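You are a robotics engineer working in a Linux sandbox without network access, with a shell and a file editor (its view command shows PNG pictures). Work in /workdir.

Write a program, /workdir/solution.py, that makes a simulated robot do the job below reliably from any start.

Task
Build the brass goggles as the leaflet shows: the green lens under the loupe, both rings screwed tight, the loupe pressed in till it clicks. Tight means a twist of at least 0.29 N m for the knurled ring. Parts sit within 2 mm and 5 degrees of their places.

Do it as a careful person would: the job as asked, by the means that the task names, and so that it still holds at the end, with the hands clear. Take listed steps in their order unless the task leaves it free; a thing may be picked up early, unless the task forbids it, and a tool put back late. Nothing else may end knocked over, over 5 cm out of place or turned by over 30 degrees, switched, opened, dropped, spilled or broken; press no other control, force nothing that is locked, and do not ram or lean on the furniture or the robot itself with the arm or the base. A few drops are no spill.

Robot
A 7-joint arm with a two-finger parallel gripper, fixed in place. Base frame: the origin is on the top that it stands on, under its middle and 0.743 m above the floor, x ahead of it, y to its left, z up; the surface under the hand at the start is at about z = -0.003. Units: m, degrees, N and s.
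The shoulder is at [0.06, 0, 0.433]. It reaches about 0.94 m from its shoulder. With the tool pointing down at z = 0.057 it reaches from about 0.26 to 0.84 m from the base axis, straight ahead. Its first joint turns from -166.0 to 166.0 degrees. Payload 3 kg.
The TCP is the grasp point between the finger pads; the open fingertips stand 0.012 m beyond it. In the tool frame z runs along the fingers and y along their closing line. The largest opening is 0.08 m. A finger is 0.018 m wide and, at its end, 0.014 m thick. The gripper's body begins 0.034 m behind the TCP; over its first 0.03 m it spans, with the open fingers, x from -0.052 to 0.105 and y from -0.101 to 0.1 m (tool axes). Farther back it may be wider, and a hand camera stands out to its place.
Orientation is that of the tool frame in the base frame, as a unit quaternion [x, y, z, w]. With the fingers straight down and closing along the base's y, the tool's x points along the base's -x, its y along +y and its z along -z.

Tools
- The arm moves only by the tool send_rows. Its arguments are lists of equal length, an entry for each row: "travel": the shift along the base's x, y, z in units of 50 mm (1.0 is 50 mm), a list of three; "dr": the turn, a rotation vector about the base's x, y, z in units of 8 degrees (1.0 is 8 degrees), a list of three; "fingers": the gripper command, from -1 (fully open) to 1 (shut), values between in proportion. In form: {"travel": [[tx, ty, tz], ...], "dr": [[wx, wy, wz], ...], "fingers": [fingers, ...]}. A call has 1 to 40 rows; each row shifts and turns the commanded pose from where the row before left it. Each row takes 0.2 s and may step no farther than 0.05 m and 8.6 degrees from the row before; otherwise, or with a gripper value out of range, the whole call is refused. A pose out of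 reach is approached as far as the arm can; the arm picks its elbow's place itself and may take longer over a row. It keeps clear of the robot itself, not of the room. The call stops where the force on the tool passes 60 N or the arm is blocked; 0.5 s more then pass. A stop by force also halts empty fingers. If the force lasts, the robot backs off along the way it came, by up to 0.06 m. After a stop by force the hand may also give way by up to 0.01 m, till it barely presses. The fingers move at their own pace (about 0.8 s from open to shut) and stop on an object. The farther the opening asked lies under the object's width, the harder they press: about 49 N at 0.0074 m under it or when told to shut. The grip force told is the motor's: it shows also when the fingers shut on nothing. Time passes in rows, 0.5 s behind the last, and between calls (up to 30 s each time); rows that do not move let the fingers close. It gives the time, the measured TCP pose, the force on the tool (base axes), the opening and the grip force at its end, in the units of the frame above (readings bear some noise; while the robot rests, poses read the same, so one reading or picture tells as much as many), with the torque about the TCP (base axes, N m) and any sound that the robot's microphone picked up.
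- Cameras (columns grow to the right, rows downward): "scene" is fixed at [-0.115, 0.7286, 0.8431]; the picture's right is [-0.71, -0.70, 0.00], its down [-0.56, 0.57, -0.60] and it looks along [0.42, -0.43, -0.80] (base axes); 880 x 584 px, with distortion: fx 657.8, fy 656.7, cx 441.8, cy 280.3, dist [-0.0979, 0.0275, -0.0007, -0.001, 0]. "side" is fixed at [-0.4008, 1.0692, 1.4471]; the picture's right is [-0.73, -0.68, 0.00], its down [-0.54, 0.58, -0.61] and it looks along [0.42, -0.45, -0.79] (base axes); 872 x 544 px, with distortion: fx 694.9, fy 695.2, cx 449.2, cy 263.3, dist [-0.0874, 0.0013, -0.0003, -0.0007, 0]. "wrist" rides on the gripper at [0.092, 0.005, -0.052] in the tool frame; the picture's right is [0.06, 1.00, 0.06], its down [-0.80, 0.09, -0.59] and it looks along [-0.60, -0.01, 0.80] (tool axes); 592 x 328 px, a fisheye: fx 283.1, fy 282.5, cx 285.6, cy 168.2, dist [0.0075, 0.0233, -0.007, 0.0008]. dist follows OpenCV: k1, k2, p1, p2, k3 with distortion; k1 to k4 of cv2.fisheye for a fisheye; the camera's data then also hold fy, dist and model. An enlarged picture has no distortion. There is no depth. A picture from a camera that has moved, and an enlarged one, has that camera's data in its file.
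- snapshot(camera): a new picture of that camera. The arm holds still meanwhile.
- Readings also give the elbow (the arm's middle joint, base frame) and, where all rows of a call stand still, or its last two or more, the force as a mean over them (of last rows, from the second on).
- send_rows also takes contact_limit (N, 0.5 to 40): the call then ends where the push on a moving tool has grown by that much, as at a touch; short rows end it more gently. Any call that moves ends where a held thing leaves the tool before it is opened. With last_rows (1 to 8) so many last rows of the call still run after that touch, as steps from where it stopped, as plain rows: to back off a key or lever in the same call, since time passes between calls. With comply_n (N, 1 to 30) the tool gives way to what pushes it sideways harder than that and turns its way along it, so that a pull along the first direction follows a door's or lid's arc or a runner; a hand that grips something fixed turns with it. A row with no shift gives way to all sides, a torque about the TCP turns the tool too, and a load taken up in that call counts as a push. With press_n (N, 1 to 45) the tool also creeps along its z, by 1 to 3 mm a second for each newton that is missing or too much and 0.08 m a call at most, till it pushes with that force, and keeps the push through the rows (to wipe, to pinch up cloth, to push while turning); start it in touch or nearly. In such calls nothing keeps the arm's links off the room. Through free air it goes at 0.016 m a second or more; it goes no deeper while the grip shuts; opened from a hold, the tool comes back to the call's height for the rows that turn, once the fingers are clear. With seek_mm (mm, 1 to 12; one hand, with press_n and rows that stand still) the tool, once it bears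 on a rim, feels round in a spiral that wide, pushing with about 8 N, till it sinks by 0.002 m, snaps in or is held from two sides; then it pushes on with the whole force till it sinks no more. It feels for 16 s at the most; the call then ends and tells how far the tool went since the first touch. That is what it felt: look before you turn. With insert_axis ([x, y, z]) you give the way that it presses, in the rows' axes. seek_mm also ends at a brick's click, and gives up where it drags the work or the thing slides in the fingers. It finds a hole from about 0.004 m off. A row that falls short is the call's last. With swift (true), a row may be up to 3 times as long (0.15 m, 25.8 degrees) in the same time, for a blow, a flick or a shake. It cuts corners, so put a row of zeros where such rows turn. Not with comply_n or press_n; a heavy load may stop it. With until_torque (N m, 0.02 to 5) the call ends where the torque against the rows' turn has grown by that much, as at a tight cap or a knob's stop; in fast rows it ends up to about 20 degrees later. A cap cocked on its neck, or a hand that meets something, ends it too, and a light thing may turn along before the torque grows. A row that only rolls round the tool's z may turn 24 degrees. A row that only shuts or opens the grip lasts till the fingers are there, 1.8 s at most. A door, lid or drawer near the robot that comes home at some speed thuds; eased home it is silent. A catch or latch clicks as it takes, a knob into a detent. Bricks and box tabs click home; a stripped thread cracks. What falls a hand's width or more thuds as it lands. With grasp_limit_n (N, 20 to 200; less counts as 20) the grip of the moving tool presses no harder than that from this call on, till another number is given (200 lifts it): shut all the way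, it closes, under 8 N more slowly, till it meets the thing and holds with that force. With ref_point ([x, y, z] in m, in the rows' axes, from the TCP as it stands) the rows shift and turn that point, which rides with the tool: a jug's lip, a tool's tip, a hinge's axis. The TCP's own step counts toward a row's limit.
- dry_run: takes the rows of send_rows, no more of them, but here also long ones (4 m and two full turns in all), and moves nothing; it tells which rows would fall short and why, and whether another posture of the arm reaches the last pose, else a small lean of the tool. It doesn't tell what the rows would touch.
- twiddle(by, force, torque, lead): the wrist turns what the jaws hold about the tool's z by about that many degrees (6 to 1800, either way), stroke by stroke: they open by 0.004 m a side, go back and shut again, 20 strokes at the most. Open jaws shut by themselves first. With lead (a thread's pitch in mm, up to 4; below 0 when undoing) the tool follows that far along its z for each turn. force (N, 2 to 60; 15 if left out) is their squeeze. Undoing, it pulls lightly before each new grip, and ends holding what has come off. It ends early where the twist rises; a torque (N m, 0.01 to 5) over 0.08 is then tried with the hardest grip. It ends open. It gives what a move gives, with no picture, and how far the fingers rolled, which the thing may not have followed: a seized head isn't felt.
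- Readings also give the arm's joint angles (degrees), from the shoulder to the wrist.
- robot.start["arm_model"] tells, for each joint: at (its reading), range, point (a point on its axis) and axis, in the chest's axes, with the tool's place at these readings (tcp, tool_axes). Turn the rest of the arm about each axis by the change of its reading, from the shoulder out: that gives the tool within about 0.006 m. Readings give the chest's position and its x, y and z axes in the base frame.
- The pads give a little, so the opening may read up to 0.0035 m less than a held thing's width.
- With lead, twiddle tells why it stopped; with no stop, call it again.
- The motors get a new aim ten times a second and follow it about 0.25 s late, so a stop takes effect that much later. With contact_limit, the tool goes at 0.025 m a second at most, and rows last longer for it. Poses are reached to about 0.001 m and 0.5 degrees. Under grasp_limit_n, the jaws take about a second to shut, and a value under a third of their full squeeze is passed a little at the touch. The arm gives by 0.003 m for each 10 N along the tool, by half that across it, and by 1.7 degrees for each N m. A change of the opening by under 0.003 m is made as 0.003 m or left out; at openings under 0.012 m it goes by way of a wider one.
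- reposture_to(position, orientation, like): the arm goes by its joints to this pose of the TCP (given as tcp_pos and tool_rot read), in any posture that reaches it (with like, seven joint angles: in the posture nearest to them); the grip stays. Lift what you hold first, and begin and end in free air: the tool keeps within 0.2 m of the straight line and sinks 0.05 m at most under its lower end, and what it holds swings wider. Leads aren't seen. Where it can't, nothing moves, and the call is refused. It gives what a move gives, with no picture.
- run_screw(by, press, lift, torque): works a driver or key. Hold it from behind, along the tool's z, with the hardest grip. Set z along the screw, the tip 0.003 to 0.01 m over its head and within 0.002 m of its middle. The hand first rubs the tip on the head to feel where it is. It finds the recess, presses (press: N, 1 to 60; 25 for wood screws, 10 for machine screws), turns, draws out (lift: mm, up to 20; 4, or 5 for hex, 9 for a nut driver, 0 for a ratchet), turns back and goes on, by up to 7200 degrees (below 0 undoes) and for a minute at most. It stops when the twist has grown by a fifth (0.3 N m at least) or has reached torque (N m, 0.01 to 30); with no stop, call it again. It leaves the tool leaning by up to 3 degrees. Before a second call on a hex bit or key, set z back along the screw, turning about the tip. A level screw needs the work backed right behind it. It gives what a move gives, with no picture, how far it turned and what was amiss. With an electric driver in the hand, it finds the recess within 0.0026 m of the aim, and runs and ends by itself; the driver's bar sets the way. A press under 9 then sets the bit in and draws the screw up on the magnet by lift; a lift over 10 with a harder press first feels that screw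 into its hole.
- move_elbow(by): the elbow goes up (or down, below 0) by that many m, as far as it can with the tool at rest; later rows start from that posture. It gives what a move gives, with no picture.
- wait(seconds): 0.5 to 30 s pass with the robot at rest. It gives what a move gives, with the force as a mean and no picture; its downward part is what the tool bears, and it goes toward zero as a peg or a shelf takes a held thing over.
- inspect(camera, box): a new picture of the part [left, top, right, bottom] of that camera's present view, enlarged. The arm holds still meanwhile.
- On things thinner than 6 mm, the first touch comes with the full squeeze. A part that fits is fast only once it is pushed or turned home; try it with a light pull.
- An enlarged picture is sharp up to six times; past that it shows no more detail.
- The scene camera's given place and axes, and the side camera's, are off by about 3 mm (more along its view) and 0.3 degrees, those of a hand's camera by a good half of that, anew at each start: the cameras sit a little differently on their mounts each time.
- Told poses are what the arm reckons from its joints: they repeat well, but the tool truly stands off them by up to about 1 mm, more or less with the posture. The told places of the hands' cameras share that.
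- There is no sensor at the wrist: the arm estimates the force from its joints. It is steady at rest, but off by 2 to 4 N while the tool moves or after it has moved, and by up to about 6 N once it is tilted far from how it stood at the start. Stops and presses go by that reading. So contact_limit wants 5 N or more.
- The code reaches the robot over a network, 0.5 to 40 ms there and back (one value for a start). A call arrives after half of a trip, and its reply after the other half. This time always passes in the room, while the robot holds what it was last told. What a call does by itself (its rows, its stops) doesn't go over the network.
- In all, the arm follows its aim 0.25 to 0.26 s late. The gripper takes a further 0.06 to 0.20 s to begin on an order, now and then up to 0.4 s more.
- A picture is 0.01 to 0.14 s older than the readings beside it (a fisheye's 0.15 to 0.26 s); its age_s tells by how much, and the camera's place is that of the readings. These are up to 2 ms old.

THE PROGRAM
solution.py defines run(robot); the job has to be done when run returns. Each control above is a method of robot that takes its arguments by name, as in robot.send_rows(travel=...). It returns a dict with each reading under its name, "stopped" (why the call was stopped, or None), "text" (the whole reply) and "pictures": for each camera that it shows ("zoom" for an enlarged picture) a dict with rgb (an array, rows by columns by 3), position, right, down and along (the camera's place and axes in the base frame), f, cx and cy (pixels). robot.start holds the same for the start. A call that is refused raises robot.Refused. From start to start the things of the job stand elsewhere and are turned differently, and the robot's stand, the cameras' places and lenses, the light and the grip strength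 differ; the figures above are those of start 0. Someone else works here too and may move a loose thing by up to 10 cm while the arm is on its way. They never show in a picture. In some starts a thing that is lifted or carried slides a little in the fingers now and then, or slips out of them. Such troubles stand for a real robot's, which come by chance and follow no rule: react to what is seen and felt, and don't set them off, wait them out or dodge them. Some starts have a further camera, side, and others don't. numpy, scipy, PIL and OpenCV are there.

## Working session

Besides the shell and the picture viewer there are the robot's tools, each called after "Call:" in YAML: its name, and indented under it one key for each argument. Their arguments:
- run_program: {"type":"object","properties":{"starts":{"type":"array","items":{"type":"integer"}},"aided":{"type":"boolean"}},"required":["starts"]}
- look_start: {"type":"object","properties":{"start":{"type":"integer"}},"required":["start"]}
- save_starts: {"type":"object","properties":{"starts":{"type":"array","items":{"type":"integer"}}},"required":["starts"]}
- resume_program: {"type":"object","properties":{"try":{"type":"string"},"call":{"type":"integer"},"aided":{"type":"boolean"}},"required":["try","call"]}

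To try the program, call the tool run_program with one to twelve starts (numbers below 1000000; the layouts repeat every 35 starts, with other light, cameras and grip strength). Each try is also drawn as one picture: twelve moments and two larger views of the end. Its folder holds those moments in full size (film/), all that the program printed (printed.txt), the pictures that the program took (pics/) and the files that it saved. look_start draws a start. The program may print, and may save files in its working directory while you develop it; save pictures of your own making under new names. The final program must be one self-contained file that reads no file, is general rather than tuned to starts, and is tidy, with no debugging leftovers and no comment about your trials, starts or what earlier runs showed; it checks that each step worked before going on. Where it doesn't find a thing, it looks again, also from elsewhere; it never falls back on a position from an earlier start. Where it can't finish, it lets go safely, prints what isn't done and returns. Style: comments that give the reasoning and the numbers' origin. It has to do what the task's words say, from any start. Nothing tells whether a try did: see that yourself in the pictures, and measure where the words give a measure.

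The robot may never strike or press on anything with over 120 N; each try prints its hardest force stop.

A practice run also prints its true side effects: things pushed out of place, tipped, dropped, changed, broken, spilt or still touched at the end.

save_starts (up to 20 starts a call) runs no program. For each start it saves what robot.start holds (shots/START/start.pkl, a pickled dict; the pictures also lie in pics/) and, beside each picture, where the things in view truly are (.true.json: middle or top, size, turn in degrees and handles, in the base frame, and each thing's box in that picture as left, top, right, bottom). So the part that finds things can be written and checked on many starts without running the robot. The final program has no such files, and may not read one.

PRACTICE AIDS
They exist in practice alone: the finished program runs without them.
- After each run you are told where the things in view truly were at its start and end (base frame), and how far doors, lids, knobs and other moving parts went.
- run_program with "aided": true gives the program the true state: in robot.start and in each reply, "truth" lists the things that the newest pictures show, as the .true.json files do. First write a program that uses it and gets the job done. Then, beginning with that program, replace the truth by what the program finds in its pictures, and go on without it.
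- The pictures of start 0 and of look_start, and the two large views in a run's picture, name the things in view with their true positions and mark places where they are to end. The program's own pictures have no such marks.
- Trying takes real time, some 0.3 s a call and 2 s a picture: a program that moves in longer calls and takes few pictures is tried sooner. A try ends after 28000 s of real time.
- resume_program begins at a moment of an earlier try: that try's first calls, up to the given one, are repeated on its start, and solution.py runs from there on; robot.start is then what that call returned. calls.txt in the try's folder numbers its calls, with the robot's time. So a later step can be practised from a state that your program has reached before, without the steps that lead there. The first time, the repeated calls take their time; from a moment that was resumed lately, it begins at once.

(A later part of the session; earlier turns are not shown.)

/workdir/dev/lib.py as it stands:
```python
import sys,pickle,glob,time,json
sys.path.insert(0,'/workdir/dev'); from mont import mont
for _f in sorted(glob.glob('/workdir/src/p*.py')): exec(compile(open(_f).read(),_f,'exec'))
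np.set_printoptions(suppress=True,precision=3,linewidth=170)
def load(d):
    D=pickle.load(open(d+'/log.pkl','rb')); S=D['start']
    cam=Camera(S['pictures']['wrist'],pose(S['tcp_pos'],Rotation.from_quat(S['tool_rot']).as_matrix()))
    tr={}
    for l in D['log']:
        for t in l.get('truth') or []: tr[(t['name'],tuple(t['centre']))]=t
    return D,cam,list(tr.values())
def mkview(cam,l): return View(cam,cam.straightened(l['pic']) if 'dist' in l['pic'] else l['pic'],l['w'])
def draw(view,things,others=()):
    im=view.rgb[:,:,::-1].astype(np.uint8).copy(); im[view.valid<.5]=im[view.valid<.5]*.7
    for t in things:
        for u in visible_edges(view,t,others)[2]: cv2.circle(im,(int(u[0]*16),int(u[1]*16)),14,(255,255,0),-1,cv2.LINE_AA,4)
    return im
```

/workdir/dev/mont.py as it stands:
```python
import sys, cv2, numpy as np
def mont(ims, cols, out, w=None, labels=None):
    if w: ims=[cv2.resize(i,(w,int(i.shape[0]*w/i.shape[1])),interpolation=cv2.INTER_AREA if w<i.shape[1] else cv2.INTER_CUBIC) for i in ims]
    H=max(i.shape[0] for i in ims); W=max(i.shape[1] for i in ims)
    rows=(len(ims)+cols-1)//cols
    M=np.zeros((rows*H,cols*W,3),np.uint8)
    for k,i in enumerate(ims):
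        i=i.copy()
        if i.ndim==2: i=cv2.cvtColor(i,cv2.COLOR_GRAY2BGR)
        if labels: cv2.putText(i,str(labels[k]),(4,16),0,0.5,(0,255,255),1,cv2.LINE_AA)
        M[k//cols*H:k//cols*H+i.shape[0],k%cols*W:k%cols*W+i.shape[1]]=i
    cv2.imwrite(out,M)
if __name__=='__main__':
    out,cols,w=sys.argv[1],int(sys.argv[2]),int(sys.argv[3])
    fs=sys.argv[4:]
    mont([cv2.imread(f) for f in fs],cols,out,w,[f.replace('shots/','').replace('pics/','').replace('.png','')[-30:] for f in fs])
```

```bash
cd /workdir && cat src/p6_scout.py && cat src/p1_head.py
```

```text
# ---------------------------------------------------------------------------------------
# Finding things
# ---------------------------------------------------------------------------------------

SHAPES = {"frame": FRAME, "stand": STAND, "green lens": GREEN_LENS, "red lens": RED_LENS,
          "first ring": RING, "second ring": RING, "first guard": GUARD, "second guard": GUARD,
          "loupe": LOUPE}
REACH = 0.92    # no part farther from the first axis could be taken
FOUND = 0.55    # a right fit finds some 0.8 of a thing's edges, a wrong one under 0.45


class Scout:
    """Looks for things with the hand camera and keeps their poses up to date."""

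    def __init__(self, arm, camera, pilot):
        self.arm, self.camera, self.pilot, self.things = arm, camera, pilot, pilot.things
        self.last_seen = {}
        self.cloud = None       # points on the edges of the furniture
        self.bench = None       # the part of the bench that is known to bear things

    def photo(self):
        self.arm.rest()
        picture = self.arm.robot.snapshot(camera="wrist")["pictures"]["wrist"]
        return View(self.camera, self.camera.straightened(picture), self.arm.opening)

    def zoom(self, point, radius):
        self.arm.rest()
        box = self.camera.box(self.arm.tool, point, radius)
        picture = self.arm.robot.inspect(camera="wrist", box=box)["pictures"]["zoom"]
        return View(self.camera, picture, self.arm.opening)

    def viewpoints(self, point, distance, count):
        """Stops at so many places, well apart, from which the camera has a point in sight. The
        line of sight is 30 degrees off the fingers' direction, where they hide nothing."""
        heading, lean, farther = grid(np.arange(0, 360, 15), (-20, -5, 10, 25), (1, 1.25, 1.6))
        focus = self.camera.mount[:3, 3] + np.outer(distance * farther, carried(turn(-30 * Y), Z))
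        goals = pose(point) @ pointing_down(heading, lean) @ pose(-focus)
        sights = (goals @ self.camera.mount)[:, :3, 3] - point
        costs = (lean / 20) ** 2 + 6 * (farther - 1)
        for _ in range(count):
            index = self.pilot.reach(goals, costs)
            yield
            costs = costs + 10 * unease(angle_between(sights, sights[index]), 70)

    def close_views(self, point, radius, count):
        return [self.zoom(point, radius)
                for _ in self.viewpoints(point, max(0.145, 2.5 * radius), count)]

    def sweep(self):
        """Plain pictures of the whole bench from two arcs round the arm's first axis. The arcs
        lie above the leaflet (0.3 high) and short of the wall; the fixed camera, which is
        aimed at the work, tells on which side of the robot the bench is."""
        scene, hub = self.arm.robot.start["pictures"]["scene"], self.pilot.hub
        sight = np.divide(scene["along"], -scene["along"][2])
        middle = bearing(scene["position"] + scene["position"][2] * sight - hub)
        bearings = middle + np.linspace(-65, 80, 9)
        here = bearing(self.arm.tool[:3, 3] - hub)
        if wrapped(here - bearings.mean()) > 0:
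            bearings = bearings[::-1]
        views = []
        for azimuth, (radius, height, lean) in itertools.product(bearings, ((0.3, 0.37, 25),
                                                                           (0.42, 0.45, 10))):
            goal = (pose(hub) @ turn(azimuth * Z) @ pose((radius, 0, height))
                    @ pointing_down(180, lean))
            with contextlib.suppress(Setback):          # the robot's pole may be in the way
                self.pilot.reach(goal[None], 0)
                views.append(self.photo())
        return views

    def others(self, *names):
        return [thing for key, thing in self.things.items() if key not in names]

    def measure(self, name, views, guess, spread, tries=12):
        """Notes a thing's exact pose if the views show it near the guess; tells if they do."""
        others = self.others(name, "jig")       # the jig's model is too coarse to hide anything
        if self.pilot.held:
            others.append(self.pilot.held.at(self.arm.tool @ self.pilot.held.pose))
        share, thing = fit(views, guess, spread, others, tries)
        if thing.shape in (GUARD, RING):        # upside down they look much the same
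            share, thing = max((share, thing), fit(views, thing.flipped(), spread, others, 3),
                               key=lambda result: result[0])
        elif thing.shape in ROUND and thing.tilt > 90:     # a lens has two equal faces
            thing = thing.flipped()
        if share < FOUND or any(length(other.middle - thing.middle) < 8 * MM
                                for other in others if other.shape is thing.shape):
            return False
        if thing.shape is GUARD:
            places = thing.pose @ turn(np.outer(np.arange(-30, 30), Z))
            thing = thing.at(places[outline_scores(views, SPOKES, places, thing.size, MM).argmax()])
        self.things[name] = thing
        return True

    def guesses(self, name, views, plan, thorough=False):
        shape = SHAPES[name]
        spread = freedom(2, 3, 10, 8) if thorough or shape is LOUPE else freedom(2, 1, 0, 3)
        guesses = search(views, plan, shape, self.things["frame"].size, spread, self.others(name),
                         12 if thorough or shape is LOUPE else 4, thorough)
        return [guess for guess in guesses if length(guess[1].middle - self.pilot.hub) < REACH][:5]

    def confirm(self, name, guess):
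        """Looks closely at a guess, and notes the thing if it is there or lies anyhow near by."""
        try:
            views = self.close_views(guess.middle, 0.06, 3)
        except Setback:
            return False
        spread = freedom(3, 3, 8, 6)
        if self.measure(name, views, guess, spread, 4):
            return True
        plan = Plan(self.on_bench(guess.middle), 0.055)
        return any(self.measure(name, views, other, spread, 3)
                   for score, other in self.guesses(name, views, plan, True) if score > 0.3)

    def on_bench(self, point):
        return np.r_[point[:2], self.pilot.room.level]

    def lose(self, name, thing):
        self.things.pop(name, None)
        self.last_seen[name] = thing

    def where(self, name):
        """A thing as last seen. One that is missing is sought round where it last was, and
        then all over the bench."""
        if name not in self.things:
            if not any(self.confirm(name, guess) for guess in self.seek(name)):
                raise Setback(f"the {name} is nowhere to be seen")
            self.map_room(self.cloud, self.pilot.room.level)
        return self.things[name]

    def look_again(self, name):
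        """Where a thing that was just let go has come to lie."""
        if not self.confirm(name, self.things[name]):
            self.lose(name, self.things[name])
        return self.where(name)

    def seek(self, name):
        """Yields places at which a missing thing is worth a close look, the likeliest first."""
        if name in self.last_seen:
            last = self.last_seen[name]
            centre = self.on_bench(last.middle)
            views = [self.photo() for _ in self.viewpoints(centre, 0.3, 3)]
            guesses = self.guesses(name, views, ColourPlan(centre, 0.25, views))
            # The jig and the stand have the parts' own colours, so they are searched regardless.
            hideouts = [last.middle]
            hideouts += [self.things["jig"].point(x, 0, 35) for x in (-95, -35, 35, 95)]
            hideouts += [thing.point(0, 0, 30) for thing in self.others() if thing.shape is STAND]
            guesses += [(0.52 - 1.5 * length((point - centre)[:2]),
                         last.at(pose(point - last.middle) @ last.pose)) for point in hideouts]
            guesses.sort(key=lambda guess: -guess[0])
            yield from (guess for score, guess in guesses if score > 0.3)
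        views = self.sweep()
        guesses = self.guesses(name, views, ColourPlan(self.on_bench(self.pilot.hub), REACH, views))
        yield from (guess for score, guess in guesses if score > 0.3)

    def map_room(self, cloud, level):
        """Maps the furniture. Points over the known things are left out, and so are the thinly
        strewn false points that gather round them."""
        known = np.vstack([self.pilot.hub] + [np.vstack([thing.middle, thing.points()])
                                              for thing in self.others()])
        away = cKDTree(known[:, :2]).query(cloud[:, :2])[0]
        company = cKDTree(cloud).query_ball_point(cloud, 0.02, return_length=True)
        self.cloud = cloud[(away > np.where(company < 12, 0.06, 0.012))
                           & (PLATE.distance(cloud) > 0.02)]
        self.pilot.room = Room(self.pilot.hub, level, self.cloud)

    def gauge_frame(self, guess):
        """Measures the frame, and with it the kit's size, the bench's level and the camera's
        error; tells whether the guess was the frame."""
        pads, views = [], []
        # Only views from different distances tell the frame's size from the camera's tilt.
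        for _ in itertools.chain(*(self.viewpoints(guess.middle, far, 3) for far in (0.34, 0.17))):
            views.append(self.zoom(guess.middle, 0.08))
            pads = pads or [self.zoom(carried(self.arm.tool, side * 0.045 * Y), 0.02)
                            for side in (-1, 1)]
        calibrate(self.camera, pads, [], guess)
        # Only the socket tells the frame's two ends apart.
        fits = [fit(views, guess.at(guess.pose @ turn(half * Z)), freedom(3, 4, 0, 1.5, 0.015))
                for half in (0, 180)]
        share, frame = calibrate(self.camera, pads, views, max(fits, key=lambda one: one[0])[1])
        self.things.update(frame=frame, jig=Thing(JIG, frame.pose, frame.size))
        return share > 0.45

    def take_stock(self):
        """Maps the bench and finds the frame, the loupe's stand and the parts."""
        views = self.sweep()
        plan = ColourPlan(self.pilot.hub - 3 * MM * Z, REACH, views)
        guesses = search(views, plan, FRAME, 1, freedom(3, 4, 0, 3, 0.04))
        if not guesses:
            raise Setback("the goggle frame is nowhere to be seen")
        self.map_room(edge_cloud(views), guesses[0][1].pose[2, 3])
        if not any(self.gauge_frame(guess) for _, guess in guesses):
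            raise Setback("the goggle frame is nowhere to be seen")
        # With the camera's error known, the same pictures give a truer map.
        level = self.things["frame"].pose[2, 3]
        plan = ColourPlan(self.pilot.hub + level * Z, REACH, views)
        for name in list(SHAPES)[1:]:
            for score, guess in self.guesses(name, views, plan):
                if guess.shape in ROUND and guess.tilt < 5 and score > 0.7:
                    self.things[name] = guess
                if name in self.things or self.confirm(name, guess):
                    break
        self.map_room(edge_cloud(views), level)
        self.bench = Delaunay(np.vstack([self.pilot.hub, *map(Thing.points, self.others())])[:, :2])

    def clear_spots(self):
        """Some spots on the bench with nothing near, at an easy distance; and their costs."""
        steps = np.arange(-REACH, REACH, 0.03)
        spots = self.on_bench(self.pilot.hub) + np.column_stack(grid(steps, steps, 0))
        spots = spots[self.bench.find_simplex(spots[:, :2]) >= 0]
        gaps = np.min([self.pilot.room.marks.query(spots[:, :2])[0]]
                      + [thing.distance(spots) for thing in self.others()], 0)
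        costs = 15 * unease(gaps, 0.12) + ((length(spots - self.pilot.hub) - 0.48) / 0.15) ** 2
        best = costs.argsort()[:20]
        return spots[best], costs[best]
"""Builds the brass goggles: lenses, guards, knurled rings, then the loupe.

The hand camera does the seeing. A sweep from above gives a map of what stands on the
bench and a rough place for each part; enlarged close views, to which a model's edges are
fitted, give places to a few tenths of a millimetre. Every part is looked at just before
it is gripped, again in the fingers over its seat, and once more when it has been let go.

Lengths are in metres and angles in degrees; a pose is a 4 x 4 matrix in the base frame.
"""
import contextlib
import copy
import itertools

import cv2
import numpy as np
from scipy import ndimage
from scipy.spatial import Delaunay, cKDTree
from scipy.spatial.transform import Rotation

MM = 0.001
X, Y, Z = np.eye(3)


class Setback(Exception):
    """A step did not work out; it may be begun afresh."""


class NoRoom(Setback):
    """The arm can get to none of the poses offered."""


# ---------------------------------------------------------------------------------------
# Poses
# ---------------------------------------------------------------------------------------

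def pose(position=(0, 0, 0), rotation=np.eye(3)):
    """The pose, or the stack of poses, with these positions and rotation matrices."""
    position, rotation = np.asarray(position, float), np.asarray(rotation, float)
    result = np.zeros(np.broadcast_shapes(position.shape[:-1], rotation.shape[:-2]) + (4, 4))
    result[..., :3, :3], result[..., :3, 3], result[..., 3, 3] = rotation, position, 1
    return result


def turn(vector):
    """The pose that only turns, by a rotation vector (or by each of a list of them)."""
    return pose(rotation=Rotation.from_rotvec(vector, degrees=True).as_matrix())


def turn_between(first, second):
    """The rotation vector, in base axes, that turns the first pose like the second."""
    change = second[..., :3, :3] @ np.swapaxes(first[..., :3, :3], -1, -2)
    return Rotation.from_matrix(change).as_rotvec(degrees=True)


def inverse(place):
    return np.linalg.inv(place)


def carried(place, points):
    """Points given in a pose's own frame, in the outer frame."""
    turned = points @ np.swapaxes(place[..., :3, :3], -1, -2).copy()
    return turned + (place[:3, 3] if place.ndim == 2 else place[..., None, :3, 3])


def length(vectors):
    return np.sqrt(np.einsum("...i,...i", vectors, vectors))


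def unit(vectors):
    return vectors / np.maximum(length(vectors), 1e-12)[..., None]


def bearing(vector):
    return np.degrees(np.arctan2(vector[..., 1], vector[..., 0]))


def angle_between(first, second):
    return np.degrees(np.arccos(np.clip((unit(first) * unit(second)).sum(-1), -1, 1)))


def wrapped(angle, period=360):
    return (angle + period / 2) % period - period / 2


def grid(*ranges):
    """Every combination of the given values, as one flat array for each range."""
    return [values.ravel() for values in np.meshgrid(*ranges, indexing="ij")]


def pointing_down(heading, lean):
    """Tool orientations: fingers down, the camera's side toward `heading`, then leant about
    the closing line. A lean above 0 lifts the camera and lowers the back of the hand."""
    return (turn(np.multiply.outer(heading, Z)) @ turn(180 * X)
            @ turn(np.multiply.outer(lean, Y)))
```

```bash
cd /workdir && python3 dev/sum.py 024 | cut -c1-220 | head -120; grep -l BUG runs/024_*/out.txt; cat dev/v.sh
```

```text
024_start167 OK 1881s miss0 low [0.73, 0.75] T0.58 @281 second guard [-1.3 -1.3 -0.5] tilt0.0 T0.57 snap@489(34.1) rss253 cpu321
024_start168 OK 2275s miss3 low [0.72, 0.72] T0.07 T0.59 [@322 part slipped out of the fingers] T0.60 [@435 noroom] LAY@435 PUT@446 [@481 part slipped out of the fingers] [@525 noroom] LAY@525 PUT@535 [@537 part slipped 
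024_start169 Stopped because the hand cannot get at the red lens. Not don 1959s miss0 low [0.72, 0.74] T0.59 @284 second guard [-2.4 -0.5 -0.8] tilt0.1 @284 red lens [-1.7 -0.8 0.2] tilt0.2 [@284 noroom] LAY@284 [@284 ha
024_start170 Stopped because the loupe is nowhere to be seen. Not done: c 2298s miss12 low [0.77, 0.78] [@83 green lens has shifted] [@173 second guard has shifted] T0.58 T0.55 REF@372 [@373 part slipped out of the finge
024_start173 OK 1904s miss0 low [0.71, 0.77] T0.64 T0.57 REF@383 snap@462(32.6) rss266 cpu316
024_start174 OK 2205s miss1 low [0.56, 0.57] @216 first guard [ 1.7 0.3 -0.3] tilt0.1 T0.06 T0.66 T0.61 [@415 noroom] LAY@415 PUT@425 LAY@458 PUT@472 LAY@504 PUT@517 LAY@548 PUT@562 snap@688(33.2) rss274 cpu434
024_start178 OK 2098s miss2 low [0.76, 0.76] [@201 noroom] LAY@201 PUT@211 T0.30 T0.16 T0.17 T0.04 T0.14 T0.62 T0.11 T0.13 T0.34 ... T0.56 snap@698(24.3) rss258 cpu331
024_start180 OK 1660s miss1 low [0.78, 0.78] T0.75 T0.03 T0.86 snap@458(9.9) rss290 cpu283
024_start183 OK 2056s miss1 low [0.77, 0.77] [@123 fingers missed the red lens] T0.08 T0.57 T0.17 T0.06 T0.22 T0.16 T0.12 T0.77 [@533 noroom] LAY@533 PUT@545 snap@640(10.2) rss274 cpu329
024_start186 Stopped because the hand cannot get at the red lens. Not don 2100s miss0 low [0.73, 0.8] [@118 red lens has shifted] [@183 second guard has shifted] [@218 first ring has shifted] T0.58 @303 second guard [-0.
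#!/bin/bash
# v.sh RUN START A B [grep -v pattern]
awk "\$2>=$3 && \$2<=$4" /workdir/runs/$1_start$2/out.txt | awk '!/weigh/ || /ok 0/' | grep -vE "MEAS True|repo|${5:-ZZZ}" | cut -c6- | sed -E "s/\{'contact_limit': 7\}/CL/; s/\{'stopped': .stopped in (row [0-9]+):/\1/; s/ s[01]\.[0-9]+$//; s/send t[0-9]+//; s/\[0\. 0\. 0\.\] r0/jaws/; s/ Tz -?0\.[01][0-9]?//; s/ best inf.*//" | tr -s ' ' | cut -c1-150
```

```bash
cd /workdir && python3 dev/sum.py 024 | grep -E "168|169|170|178|183|186" | cut -c1-900; echo; dev/v.sh 024 169 270 290 jaws | tail -20
```

```text
024_start168 OK 2275s miss3 low [0.72, 0.72] T0.07 T0.59 [@322 part slipped out of the fingers] T0.60 [@435 noroom] LAY@435 PUT@446 [@481 part slipped out of the fingers] [@525 noroom] LAY@525 PUT@535 [@537 part slipped out of the fingers] snap@658(31.9) rss267 cpu428
024_start169 Stopped because the hand cannot get at the red lens. Not don 1959s miss0 low [0.72, 0.74] T0.59 @284 second guard [-2.4 -0.5 -0.8] tilt0.1 @284 red lens [-1.7 -0.8 0.2] tilt0.2 [@284 noroom] LAY@284 [@284 hand cannot get at the red lens] @287 second guard [-2.4 -0.5 -0.8] tilt0.1 @287 red lens [-1.7 -0.8 0.2] tilt0.2 [@287 noroom] LAY@287 [@287 hand cannot get at the red lens] @290 second guard [-2.4 -0.5 -0.8] tilt0.1 ... LAY@293 [@293 hand cannot get at the red lens] rss264 cpu463
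024_start170 Stopped because the loupe is nowhere to be seen. Not done: c 2298s miss12 low [0.77, 0.78] [@83 green lens has shifted] [@173 second guard has shifted] T0.58 T0.55 REF@372 [@373 part slipped out of the fingers] [@457 noroom] [@457 loupe is nowhere to be seen] [@527 noroom] [@527 loupe is nowhere to be seen] [@626 noroom] [@626 loupe is nowhere to be seen] [@715 noroom] [@715 loupe is nowhere to be seen] rss253 cpu505
024_start178 OK 2098s miss2 low [0.76, 0.76] [@201 noroom] LAY@201 PUT@211 T0.30 T0.16 T0.17 T0.04 T0.14 T0.62 T0.11 T0.13 T0.34 ... T0.56 snap@698(24.3) rss258 cpu331
024_start183 OK 2056s miss1 low [0.77, 0.77] [@123 fingers missed the red lens] T0.08 T0.57 T0.17 T0.06 T0.22 T0.16 T0.12 T0.77 [@533 noroom] LAY@533 PUT@545 snap@640(10.2) rss274 cpu329
024_start186 Stopped because the hand cannot get at the red lens. Not don 2100s miss0 low [0.73, 0.8] [@118 red lens has shifted] [@183 second guard has shifted] [@218 first ring has shifted] T0.58 @303 second guard [-0.4 -3. -0. ] tilt0.4 @303 red lens [-0.2 -2.4 0.3] tilt0.3 [@303 noroom] LAY@303 [@303 hand cannot get at the red lens] @306 second guard [-0.4 -3. -0. ] tilt0.4 @306 red lens [-0.2 -2.4 0.3] tilt0.3 [@306 noroom] ... LAY@312 [@312 hand cannot get at the red lens] rss276 cpu545

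287 SETBACK the hand finds no room there
287 SETBACK the hand finds no room there
287 SETBACK the hand finds no room there
287 SETBACK the hand cannot get at the red lens
289 jaws p [363.5 465.9 114.9] F [0.3, 0.0, 1.7] w79.9/0 
290 jaws p [363.5 465.9 114.9] F [0.4, 0.1, 1.8] w79.9/0 
290 STEP screw_on second ring 1
290 STEP mount second ring 1
290 STEP mount second guard 1
290 AT second guard False [-2.4 -0.5 -0.8] tilt0.1
290 STEP mount red lens 1
290 AT red lens False [-1.7 -0.8 0.2] tilt0.2
290 weigh 2592 ok 0
290 SETBACK the hand finds no room there
290 STEP lay_out red lens
290 SETBACK the hand finds no room there
290 SETBACK the hand finds no room there
290 SETBACK the hand finds no room there
290 SETBACK the hand finds no room there
290 SETBACK the hand cannot get at the red lens
```

```bash
cd /workdir && dev/v.sh 024 170 355 520 jaws | head -90; ls runs/024_start170 | head -80 | tr '\n' ' '
```

```text
359 FIT#63 0.83 goggle frame [275. 424.9 -5.7] tilt0.0 yaw-94.0 d [ 0.3 0.2 -0.1] r [ 0. 0. -0.7]
359 FIT#64 0.78 knurled ring [277.2 460.6 24.1] tilt1.5 yaw0.0 d [ 0.4 0.3 -1. ] r [-1.5 0. 0. ]
359 FIT#65 0.60 knurled ring [277.2 460.8 41.2] tilt178.6 yaw0.0 d [ 0.2 -0.3 -0.9] r [ 0.2 -0.6 -0. ]
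359 AT second ring True [ 0.2 -0.3 -1. ] tilt1.5
359 STEP fit_loupe
359 STEP stand_loupe
359 weigh 15 ok 0
359 weigh 15 ok 0
364 FIT#66 0.85 loupe [281.9 283.2 -0.4] tilt89.5 yaw29.7 d [0.3 0.6 0.1] r [-0.2 -0.2 0.1]
365 jaws p [340. 213.2 57.6] F [-0.7, 0.8, -2.6] w56.0/0 
366 [-18.8 35.2 -40.8] r0 CL p [321. 248.3 16.4] F [-2.5, -1.1, -2.6] w56.0/0 
367 [-2.7 4.9 -5.8] r0 CL p [318.1 252.6 10.6] F [-0.9, -2.1, -2.7] w56.0/0 
368 jaws {'grasp_limit_n': 200} p [318. 253.1 10.7] F [-0.3, -2.1, -2.2] w45.5/67 
369 [ 0. 0. 40.] r0 p [317.9 253.2 50.3] F [-0.3, -0.7, -2.9] w45.5/67 
371 FIT#67 0.82 loupe [281.1 282.8 38.6] tilt90.1 yaw29.7 d [-0.1 0.2 -0.9] r [-0. 1. 0.2]
373 SETBACK the part slipped out of the fingers
375 jaws p [335.8 183.6 107.2] F [-0.1, 0.3, -0.8] w9.9/0 
376 jaws p [335.8 183.6 107.2] F [-0.1, 0.3, -0.9] w79.8/0 
376 STEP fit_loupe
387 SEARCH loupe 0.31[383 209 0] 0.23[515 246 4] 0.23[385 186 0] 0.20[303 -16 -2]
399 FIT#68 0.05 loupe [308.1 180.6 68.4] tilt52.2 yaw141.0 d [-2.4 -0.7 5.1] r [-3.4 -7.8 4.3]
399 MEAS False 0.05 loupe
399 SEARCH loupe 0.21[391 195 7] 0.20[383 185 0] 0.17[364 186 32] 0.16[315 176 3]
409 FIT#69 0.12 loupe [316.5 124.6 5.6] tilt49.3 yaw124.4 d [-2.2 -2.1 5.6] r [-26.3 -12.2 -3.5]
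409 MEAS False 0.12 loupe
409 SEARCH loupe 0.17[395 111 21] 0.16[395 101 21] 0.15[393 106 31] 0.15[395 181 23]
420 FIT#70 0.18 loupe [384. 243.4 3.5] tilt95.0 yaw-0.5 d [ 0.3 0.3 -0.1] r [ 0.4 -1.1 -0.5]
420 MEAS False 0.18 loupe
420 SEARCH loupe 0.23[419 215 0] 0.22[396 188 -2] 0.21[420 190 0] 0.20[393 193 11]
457 SETBACK the hand finds no room there
457 SETBACK the hand finds no room there
457 SETBACK the hand finds no room there
457 SETBACK the hand finds no room there
457 SETBACK the hand finds no room there
457 SETBACK the hand finds no room there
457 SEARCH loupe 0.32[741 754 6] 0.32[539 869 -3] 0.31[544 855 0] 0.30[777 771 -1]
457 SETBACK the loupe is nowhere to be seen
459 jaws p [ 25.2 418.6 450.1] F [1.0, -0.5, -2.7] w79.8/0 
460 jaws p [ 25.2 418.6 450.1] F [1.0, -0.5, -2.8] w79.8/0 
460 STEP fit_loupe
470 SEARCH loupe 0.29[583 27 1] 0.26[575 22 5] 0.26[502 305 -6] 0.25[384 203 0]
479 FIT#71 0.05 loupe [308.6 167.6 65.7] tilt56.2 yaw150.5 d [-4.2 -0.7 0.5] r [-14.9 -7.3 23.9]
479 MEAS False 0.05 loupe
479 SEARCH loupe 0.18[385 187 30] 0.17[378 180 12] 0.16[374 179 0] 0.14[375 140 9]
490 FIT#72 0.11 loupe [324.9 143. -7.8] tilt49.3 yaw159.7 d [ 5.9 4.3 -7.8] r [ 15.1 -13.4 1.3]
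490 MEAS False 0.11 loupe
490 SEARCH loupe 0.13[369 162 30] 0.13[381 175 0] 0.13[387 155 13] 0.12[381 177 6]
calls.txt f001_0.jpg f001_1.jpg f001_2.jpg f001_3.jpg f001_4.jpg f001_5.jpg f002_0.jpg f002_1.jpg f002_2.jpg f002_3.jpg f002_4.jpg f002_5.jpg f003_0.jpg f004_0.jpg f005_0.jpg f006_0.jpg f007_0.jpg f008_0.jpg f009_0.jpg f009_1.jpg f009_2.jpg f010_0.jpg f010_1.jpg f010_2.jpg f011_0.jpg f012_0.jpg f013_0.jpg f014_0.jpg f015_0.jpg f016_0.jpg f016_1.jpg f017_0.jpg f017_1.jpg f018_0.jpg f019_0.jpg f020_0.jpg f021_0.jpg f022_0.jpg f022_1.jpg f023_0.jpg f023_1.jpg f024_0.jpg f025_0.jpg f026_0.jpg f027_0.jpg f028_0.jpg f029_0.jpg f029_1.jpg f030_0.jpg f030_1.jpg f031_0.jpg f031_1.jpg f032_0.jpg f033_0.jpg f034_0.jpg f035_0.jpg f036_0.jpg f037_0.jpg f038_0.jpg f039_0.jpg f039_1.jpg f040_0.jpg f040_1.jpg f041_0.jpg f041_1.jpg f042_0.jpg f043_0.jpg f044_0.jpg f045_0.jpg f046_0.jpg f047_0.jpg f048_0.jpg f048_1.jpg f049_0.jpg f049_1.jpg f050_0.jpg f050_1.jpg f051_0.jpg f051_1.jpg 
```

```bash
cd /workdir && ls runs/024_start170 | grep -v "^f0" | tr '\n' ' '; ls runs/024_start170/pics | awk -F_ '$1>=370 && $1<=425' | tr '\n' ' '; cat dev/l2.py; cat dev/st.py; python3 dev/mont.py my/m170.png 3 520 runs/024_start170/f070_*.jpg runs/024_start170/f068_*.jpg
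```

```text
calls.txt film film.png out.txt pics plan387.jpg plan39.jpg plan457.jpg plan470.jpg plan527.jpg plan540.jpg plan62.jpg plan626.jpg plan642.jpg plan71.jpg plan715.jpg printed.txt rec.pkl room.pkl room.png sb173.pkl sb373.pkl sb457.pkl sb527.pkl sb626.pkl sb715.pkl sb83.pkl solution.py st1.pkl st113.pkl st139.pkl st169.pkl st177.pkl st206.pkl st283.pkl st359.pkl st376.pkl st460.pkl st530.pkl st629.pkl st80.pkl st87.pkl 396_zoom.json 396_zoom.png 399_zoom.json 399_zoom.png 405_zoom.json 405_zoom.png 412_zoom.json 412_zoom.png 422_wrist.json 422_wrist.png 425_wrist.json 425_wrist.png exec(open('/workdir/dev/st.py').read())
import os
rows=[]
for d in sys.argv[2:]:
    sts=sorted(int(os.path.basename(f)[2:-4]) for f in glob.glob(d+'/st*.pkl'))
    B,S=restore(d,'st%d.pkl'%sts[1])
    rec=[r for r in B.arm.robot.rec if not isinstance(r[2],str)]
    first=[i for i,r in enumerate(rec) if r[0]=='inspect'][0]
    V=views_at(B,2,first)
    plan=ColourPlan(B.scout.on_bench(B.pilot.hub),REACH,V)
    G=B.scout.guesses('loupe',V,plan)
    row=[]
    for s,g in G[:5]:
        v=nearest_views(V,g.middle)[0]; c=v.project(g.middle)
        M=np.array([[2.5,0,100-2.5*c[0]],[0,2.5,100-2.5*c[1]]])
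        im=cv2.warpAffine(v.rgb[:,:,::-1].copy(),M,(200,200),flags=cv2.INTER_CUBIC)
        for u in v.project(carried(g.pose,g.shape.outline[:,:3]*g.scale)): cv2.circle(im,tuple((M@np.r_[u,1]).astype(int).tolist()),1,(255,255,0),-1)
        cv2.putText(im,'%s %.2f'%(d[-2:],s),(2,14),0,.5,(0,255,255),1); row.append(im)
    rows.append(np.hstack(row+[0*im]*(5-len(row))))
cv2.imwrite(sys.argv[1],np.vstack(rows))
exec(open('/workdir/dev/lib.py').read())
ALL={s.name:s for s in (FRAME,JIG,STAND,LOUPE,RING,GUARD,RED_LENS,GREEN_LENS)}
def record(d):
    f=open(d+'/rec.pkl','rb'); D=pickle.load(f)
    with contextlib.suppress(EOFError):
        while True: D['rec'].append(pickle.load(f))
    return D
def decoded(r):
    r=dict(r)
    if r.get('pictures'): r['pictures']={k:dict(p,rgb=cv2.imdecode(p['rgb'],1) if p['rgb'].ndim<3 else p['rgb']) for k,p in r['pictures'].items()}
    return r
class Refused(Exception): pass
class Done(BaseException): pass
class Replay:
    Refused=Refused
    def __init__(s,d,stop=10**9): D=record(d); s.start=D['start']; s.rec=D['rec']; s.i=0; s.stop=stop
    def __getattr__(s,name):
        def f(**k):
            if s.i>=min(s.stop,len(s.rec)): raise Done('end')
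            n,a,r=s.rec[s.i]
            if n!=name:
                if name=='reposture_to': return decoded(s.rec[s.i-1][2])
                while s.rec[s.i][0]=='reposture_to': s.i+=1
                n,a,r=s.rec[s.i]
                if n!=name: raise Done(f'diverged at {s.i} {n} {name}')
            s.i+=1
            if isinstance(r,str): raise Refused(r)
            return decoded(r)
        return f
def restore(d,f):
    B=Builder(Replay(d)); S=pickle.load(open(d+'/'+f,'rb')); T=lambda t:t and Thing(ALL[t[0]],t[1],t[2])
    B.things.update({k:T(t) for k,t in S['things'].items()}); B.pilot.held=T(S['held']); B.arm.posture=S['posture']; B.arm.opening=S['opening']
    B.scout.camera.error=S['err']; B.pilot.room=Room(*pickle.load(open(d+'/room.pkl','rb')))
    B.scout.bench=Delaunay(np.vstack([B.pilot.hub,*map(Thing.points,B.scout.others())])[:,:2])
    return B,S
def views_at(B,first,last):
    rec=[r for r in B.arm.robot.rec if not isinstance(r[2],str)]; V=[]; c=B.scout.camera
    for n,a,r in rec[first-1:last]:
        if n=='inspect': V.append(View(c,decoded(r)['pictures']['zoom'],r.get('gripper_width',w)))
        elif n=='snapshot': V.append(View(c,c.straightened(decoded(r)['pictures']['wrist']),r.get('gripper_width',w)))
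        else: w=r['gripper_width']
    return V
```

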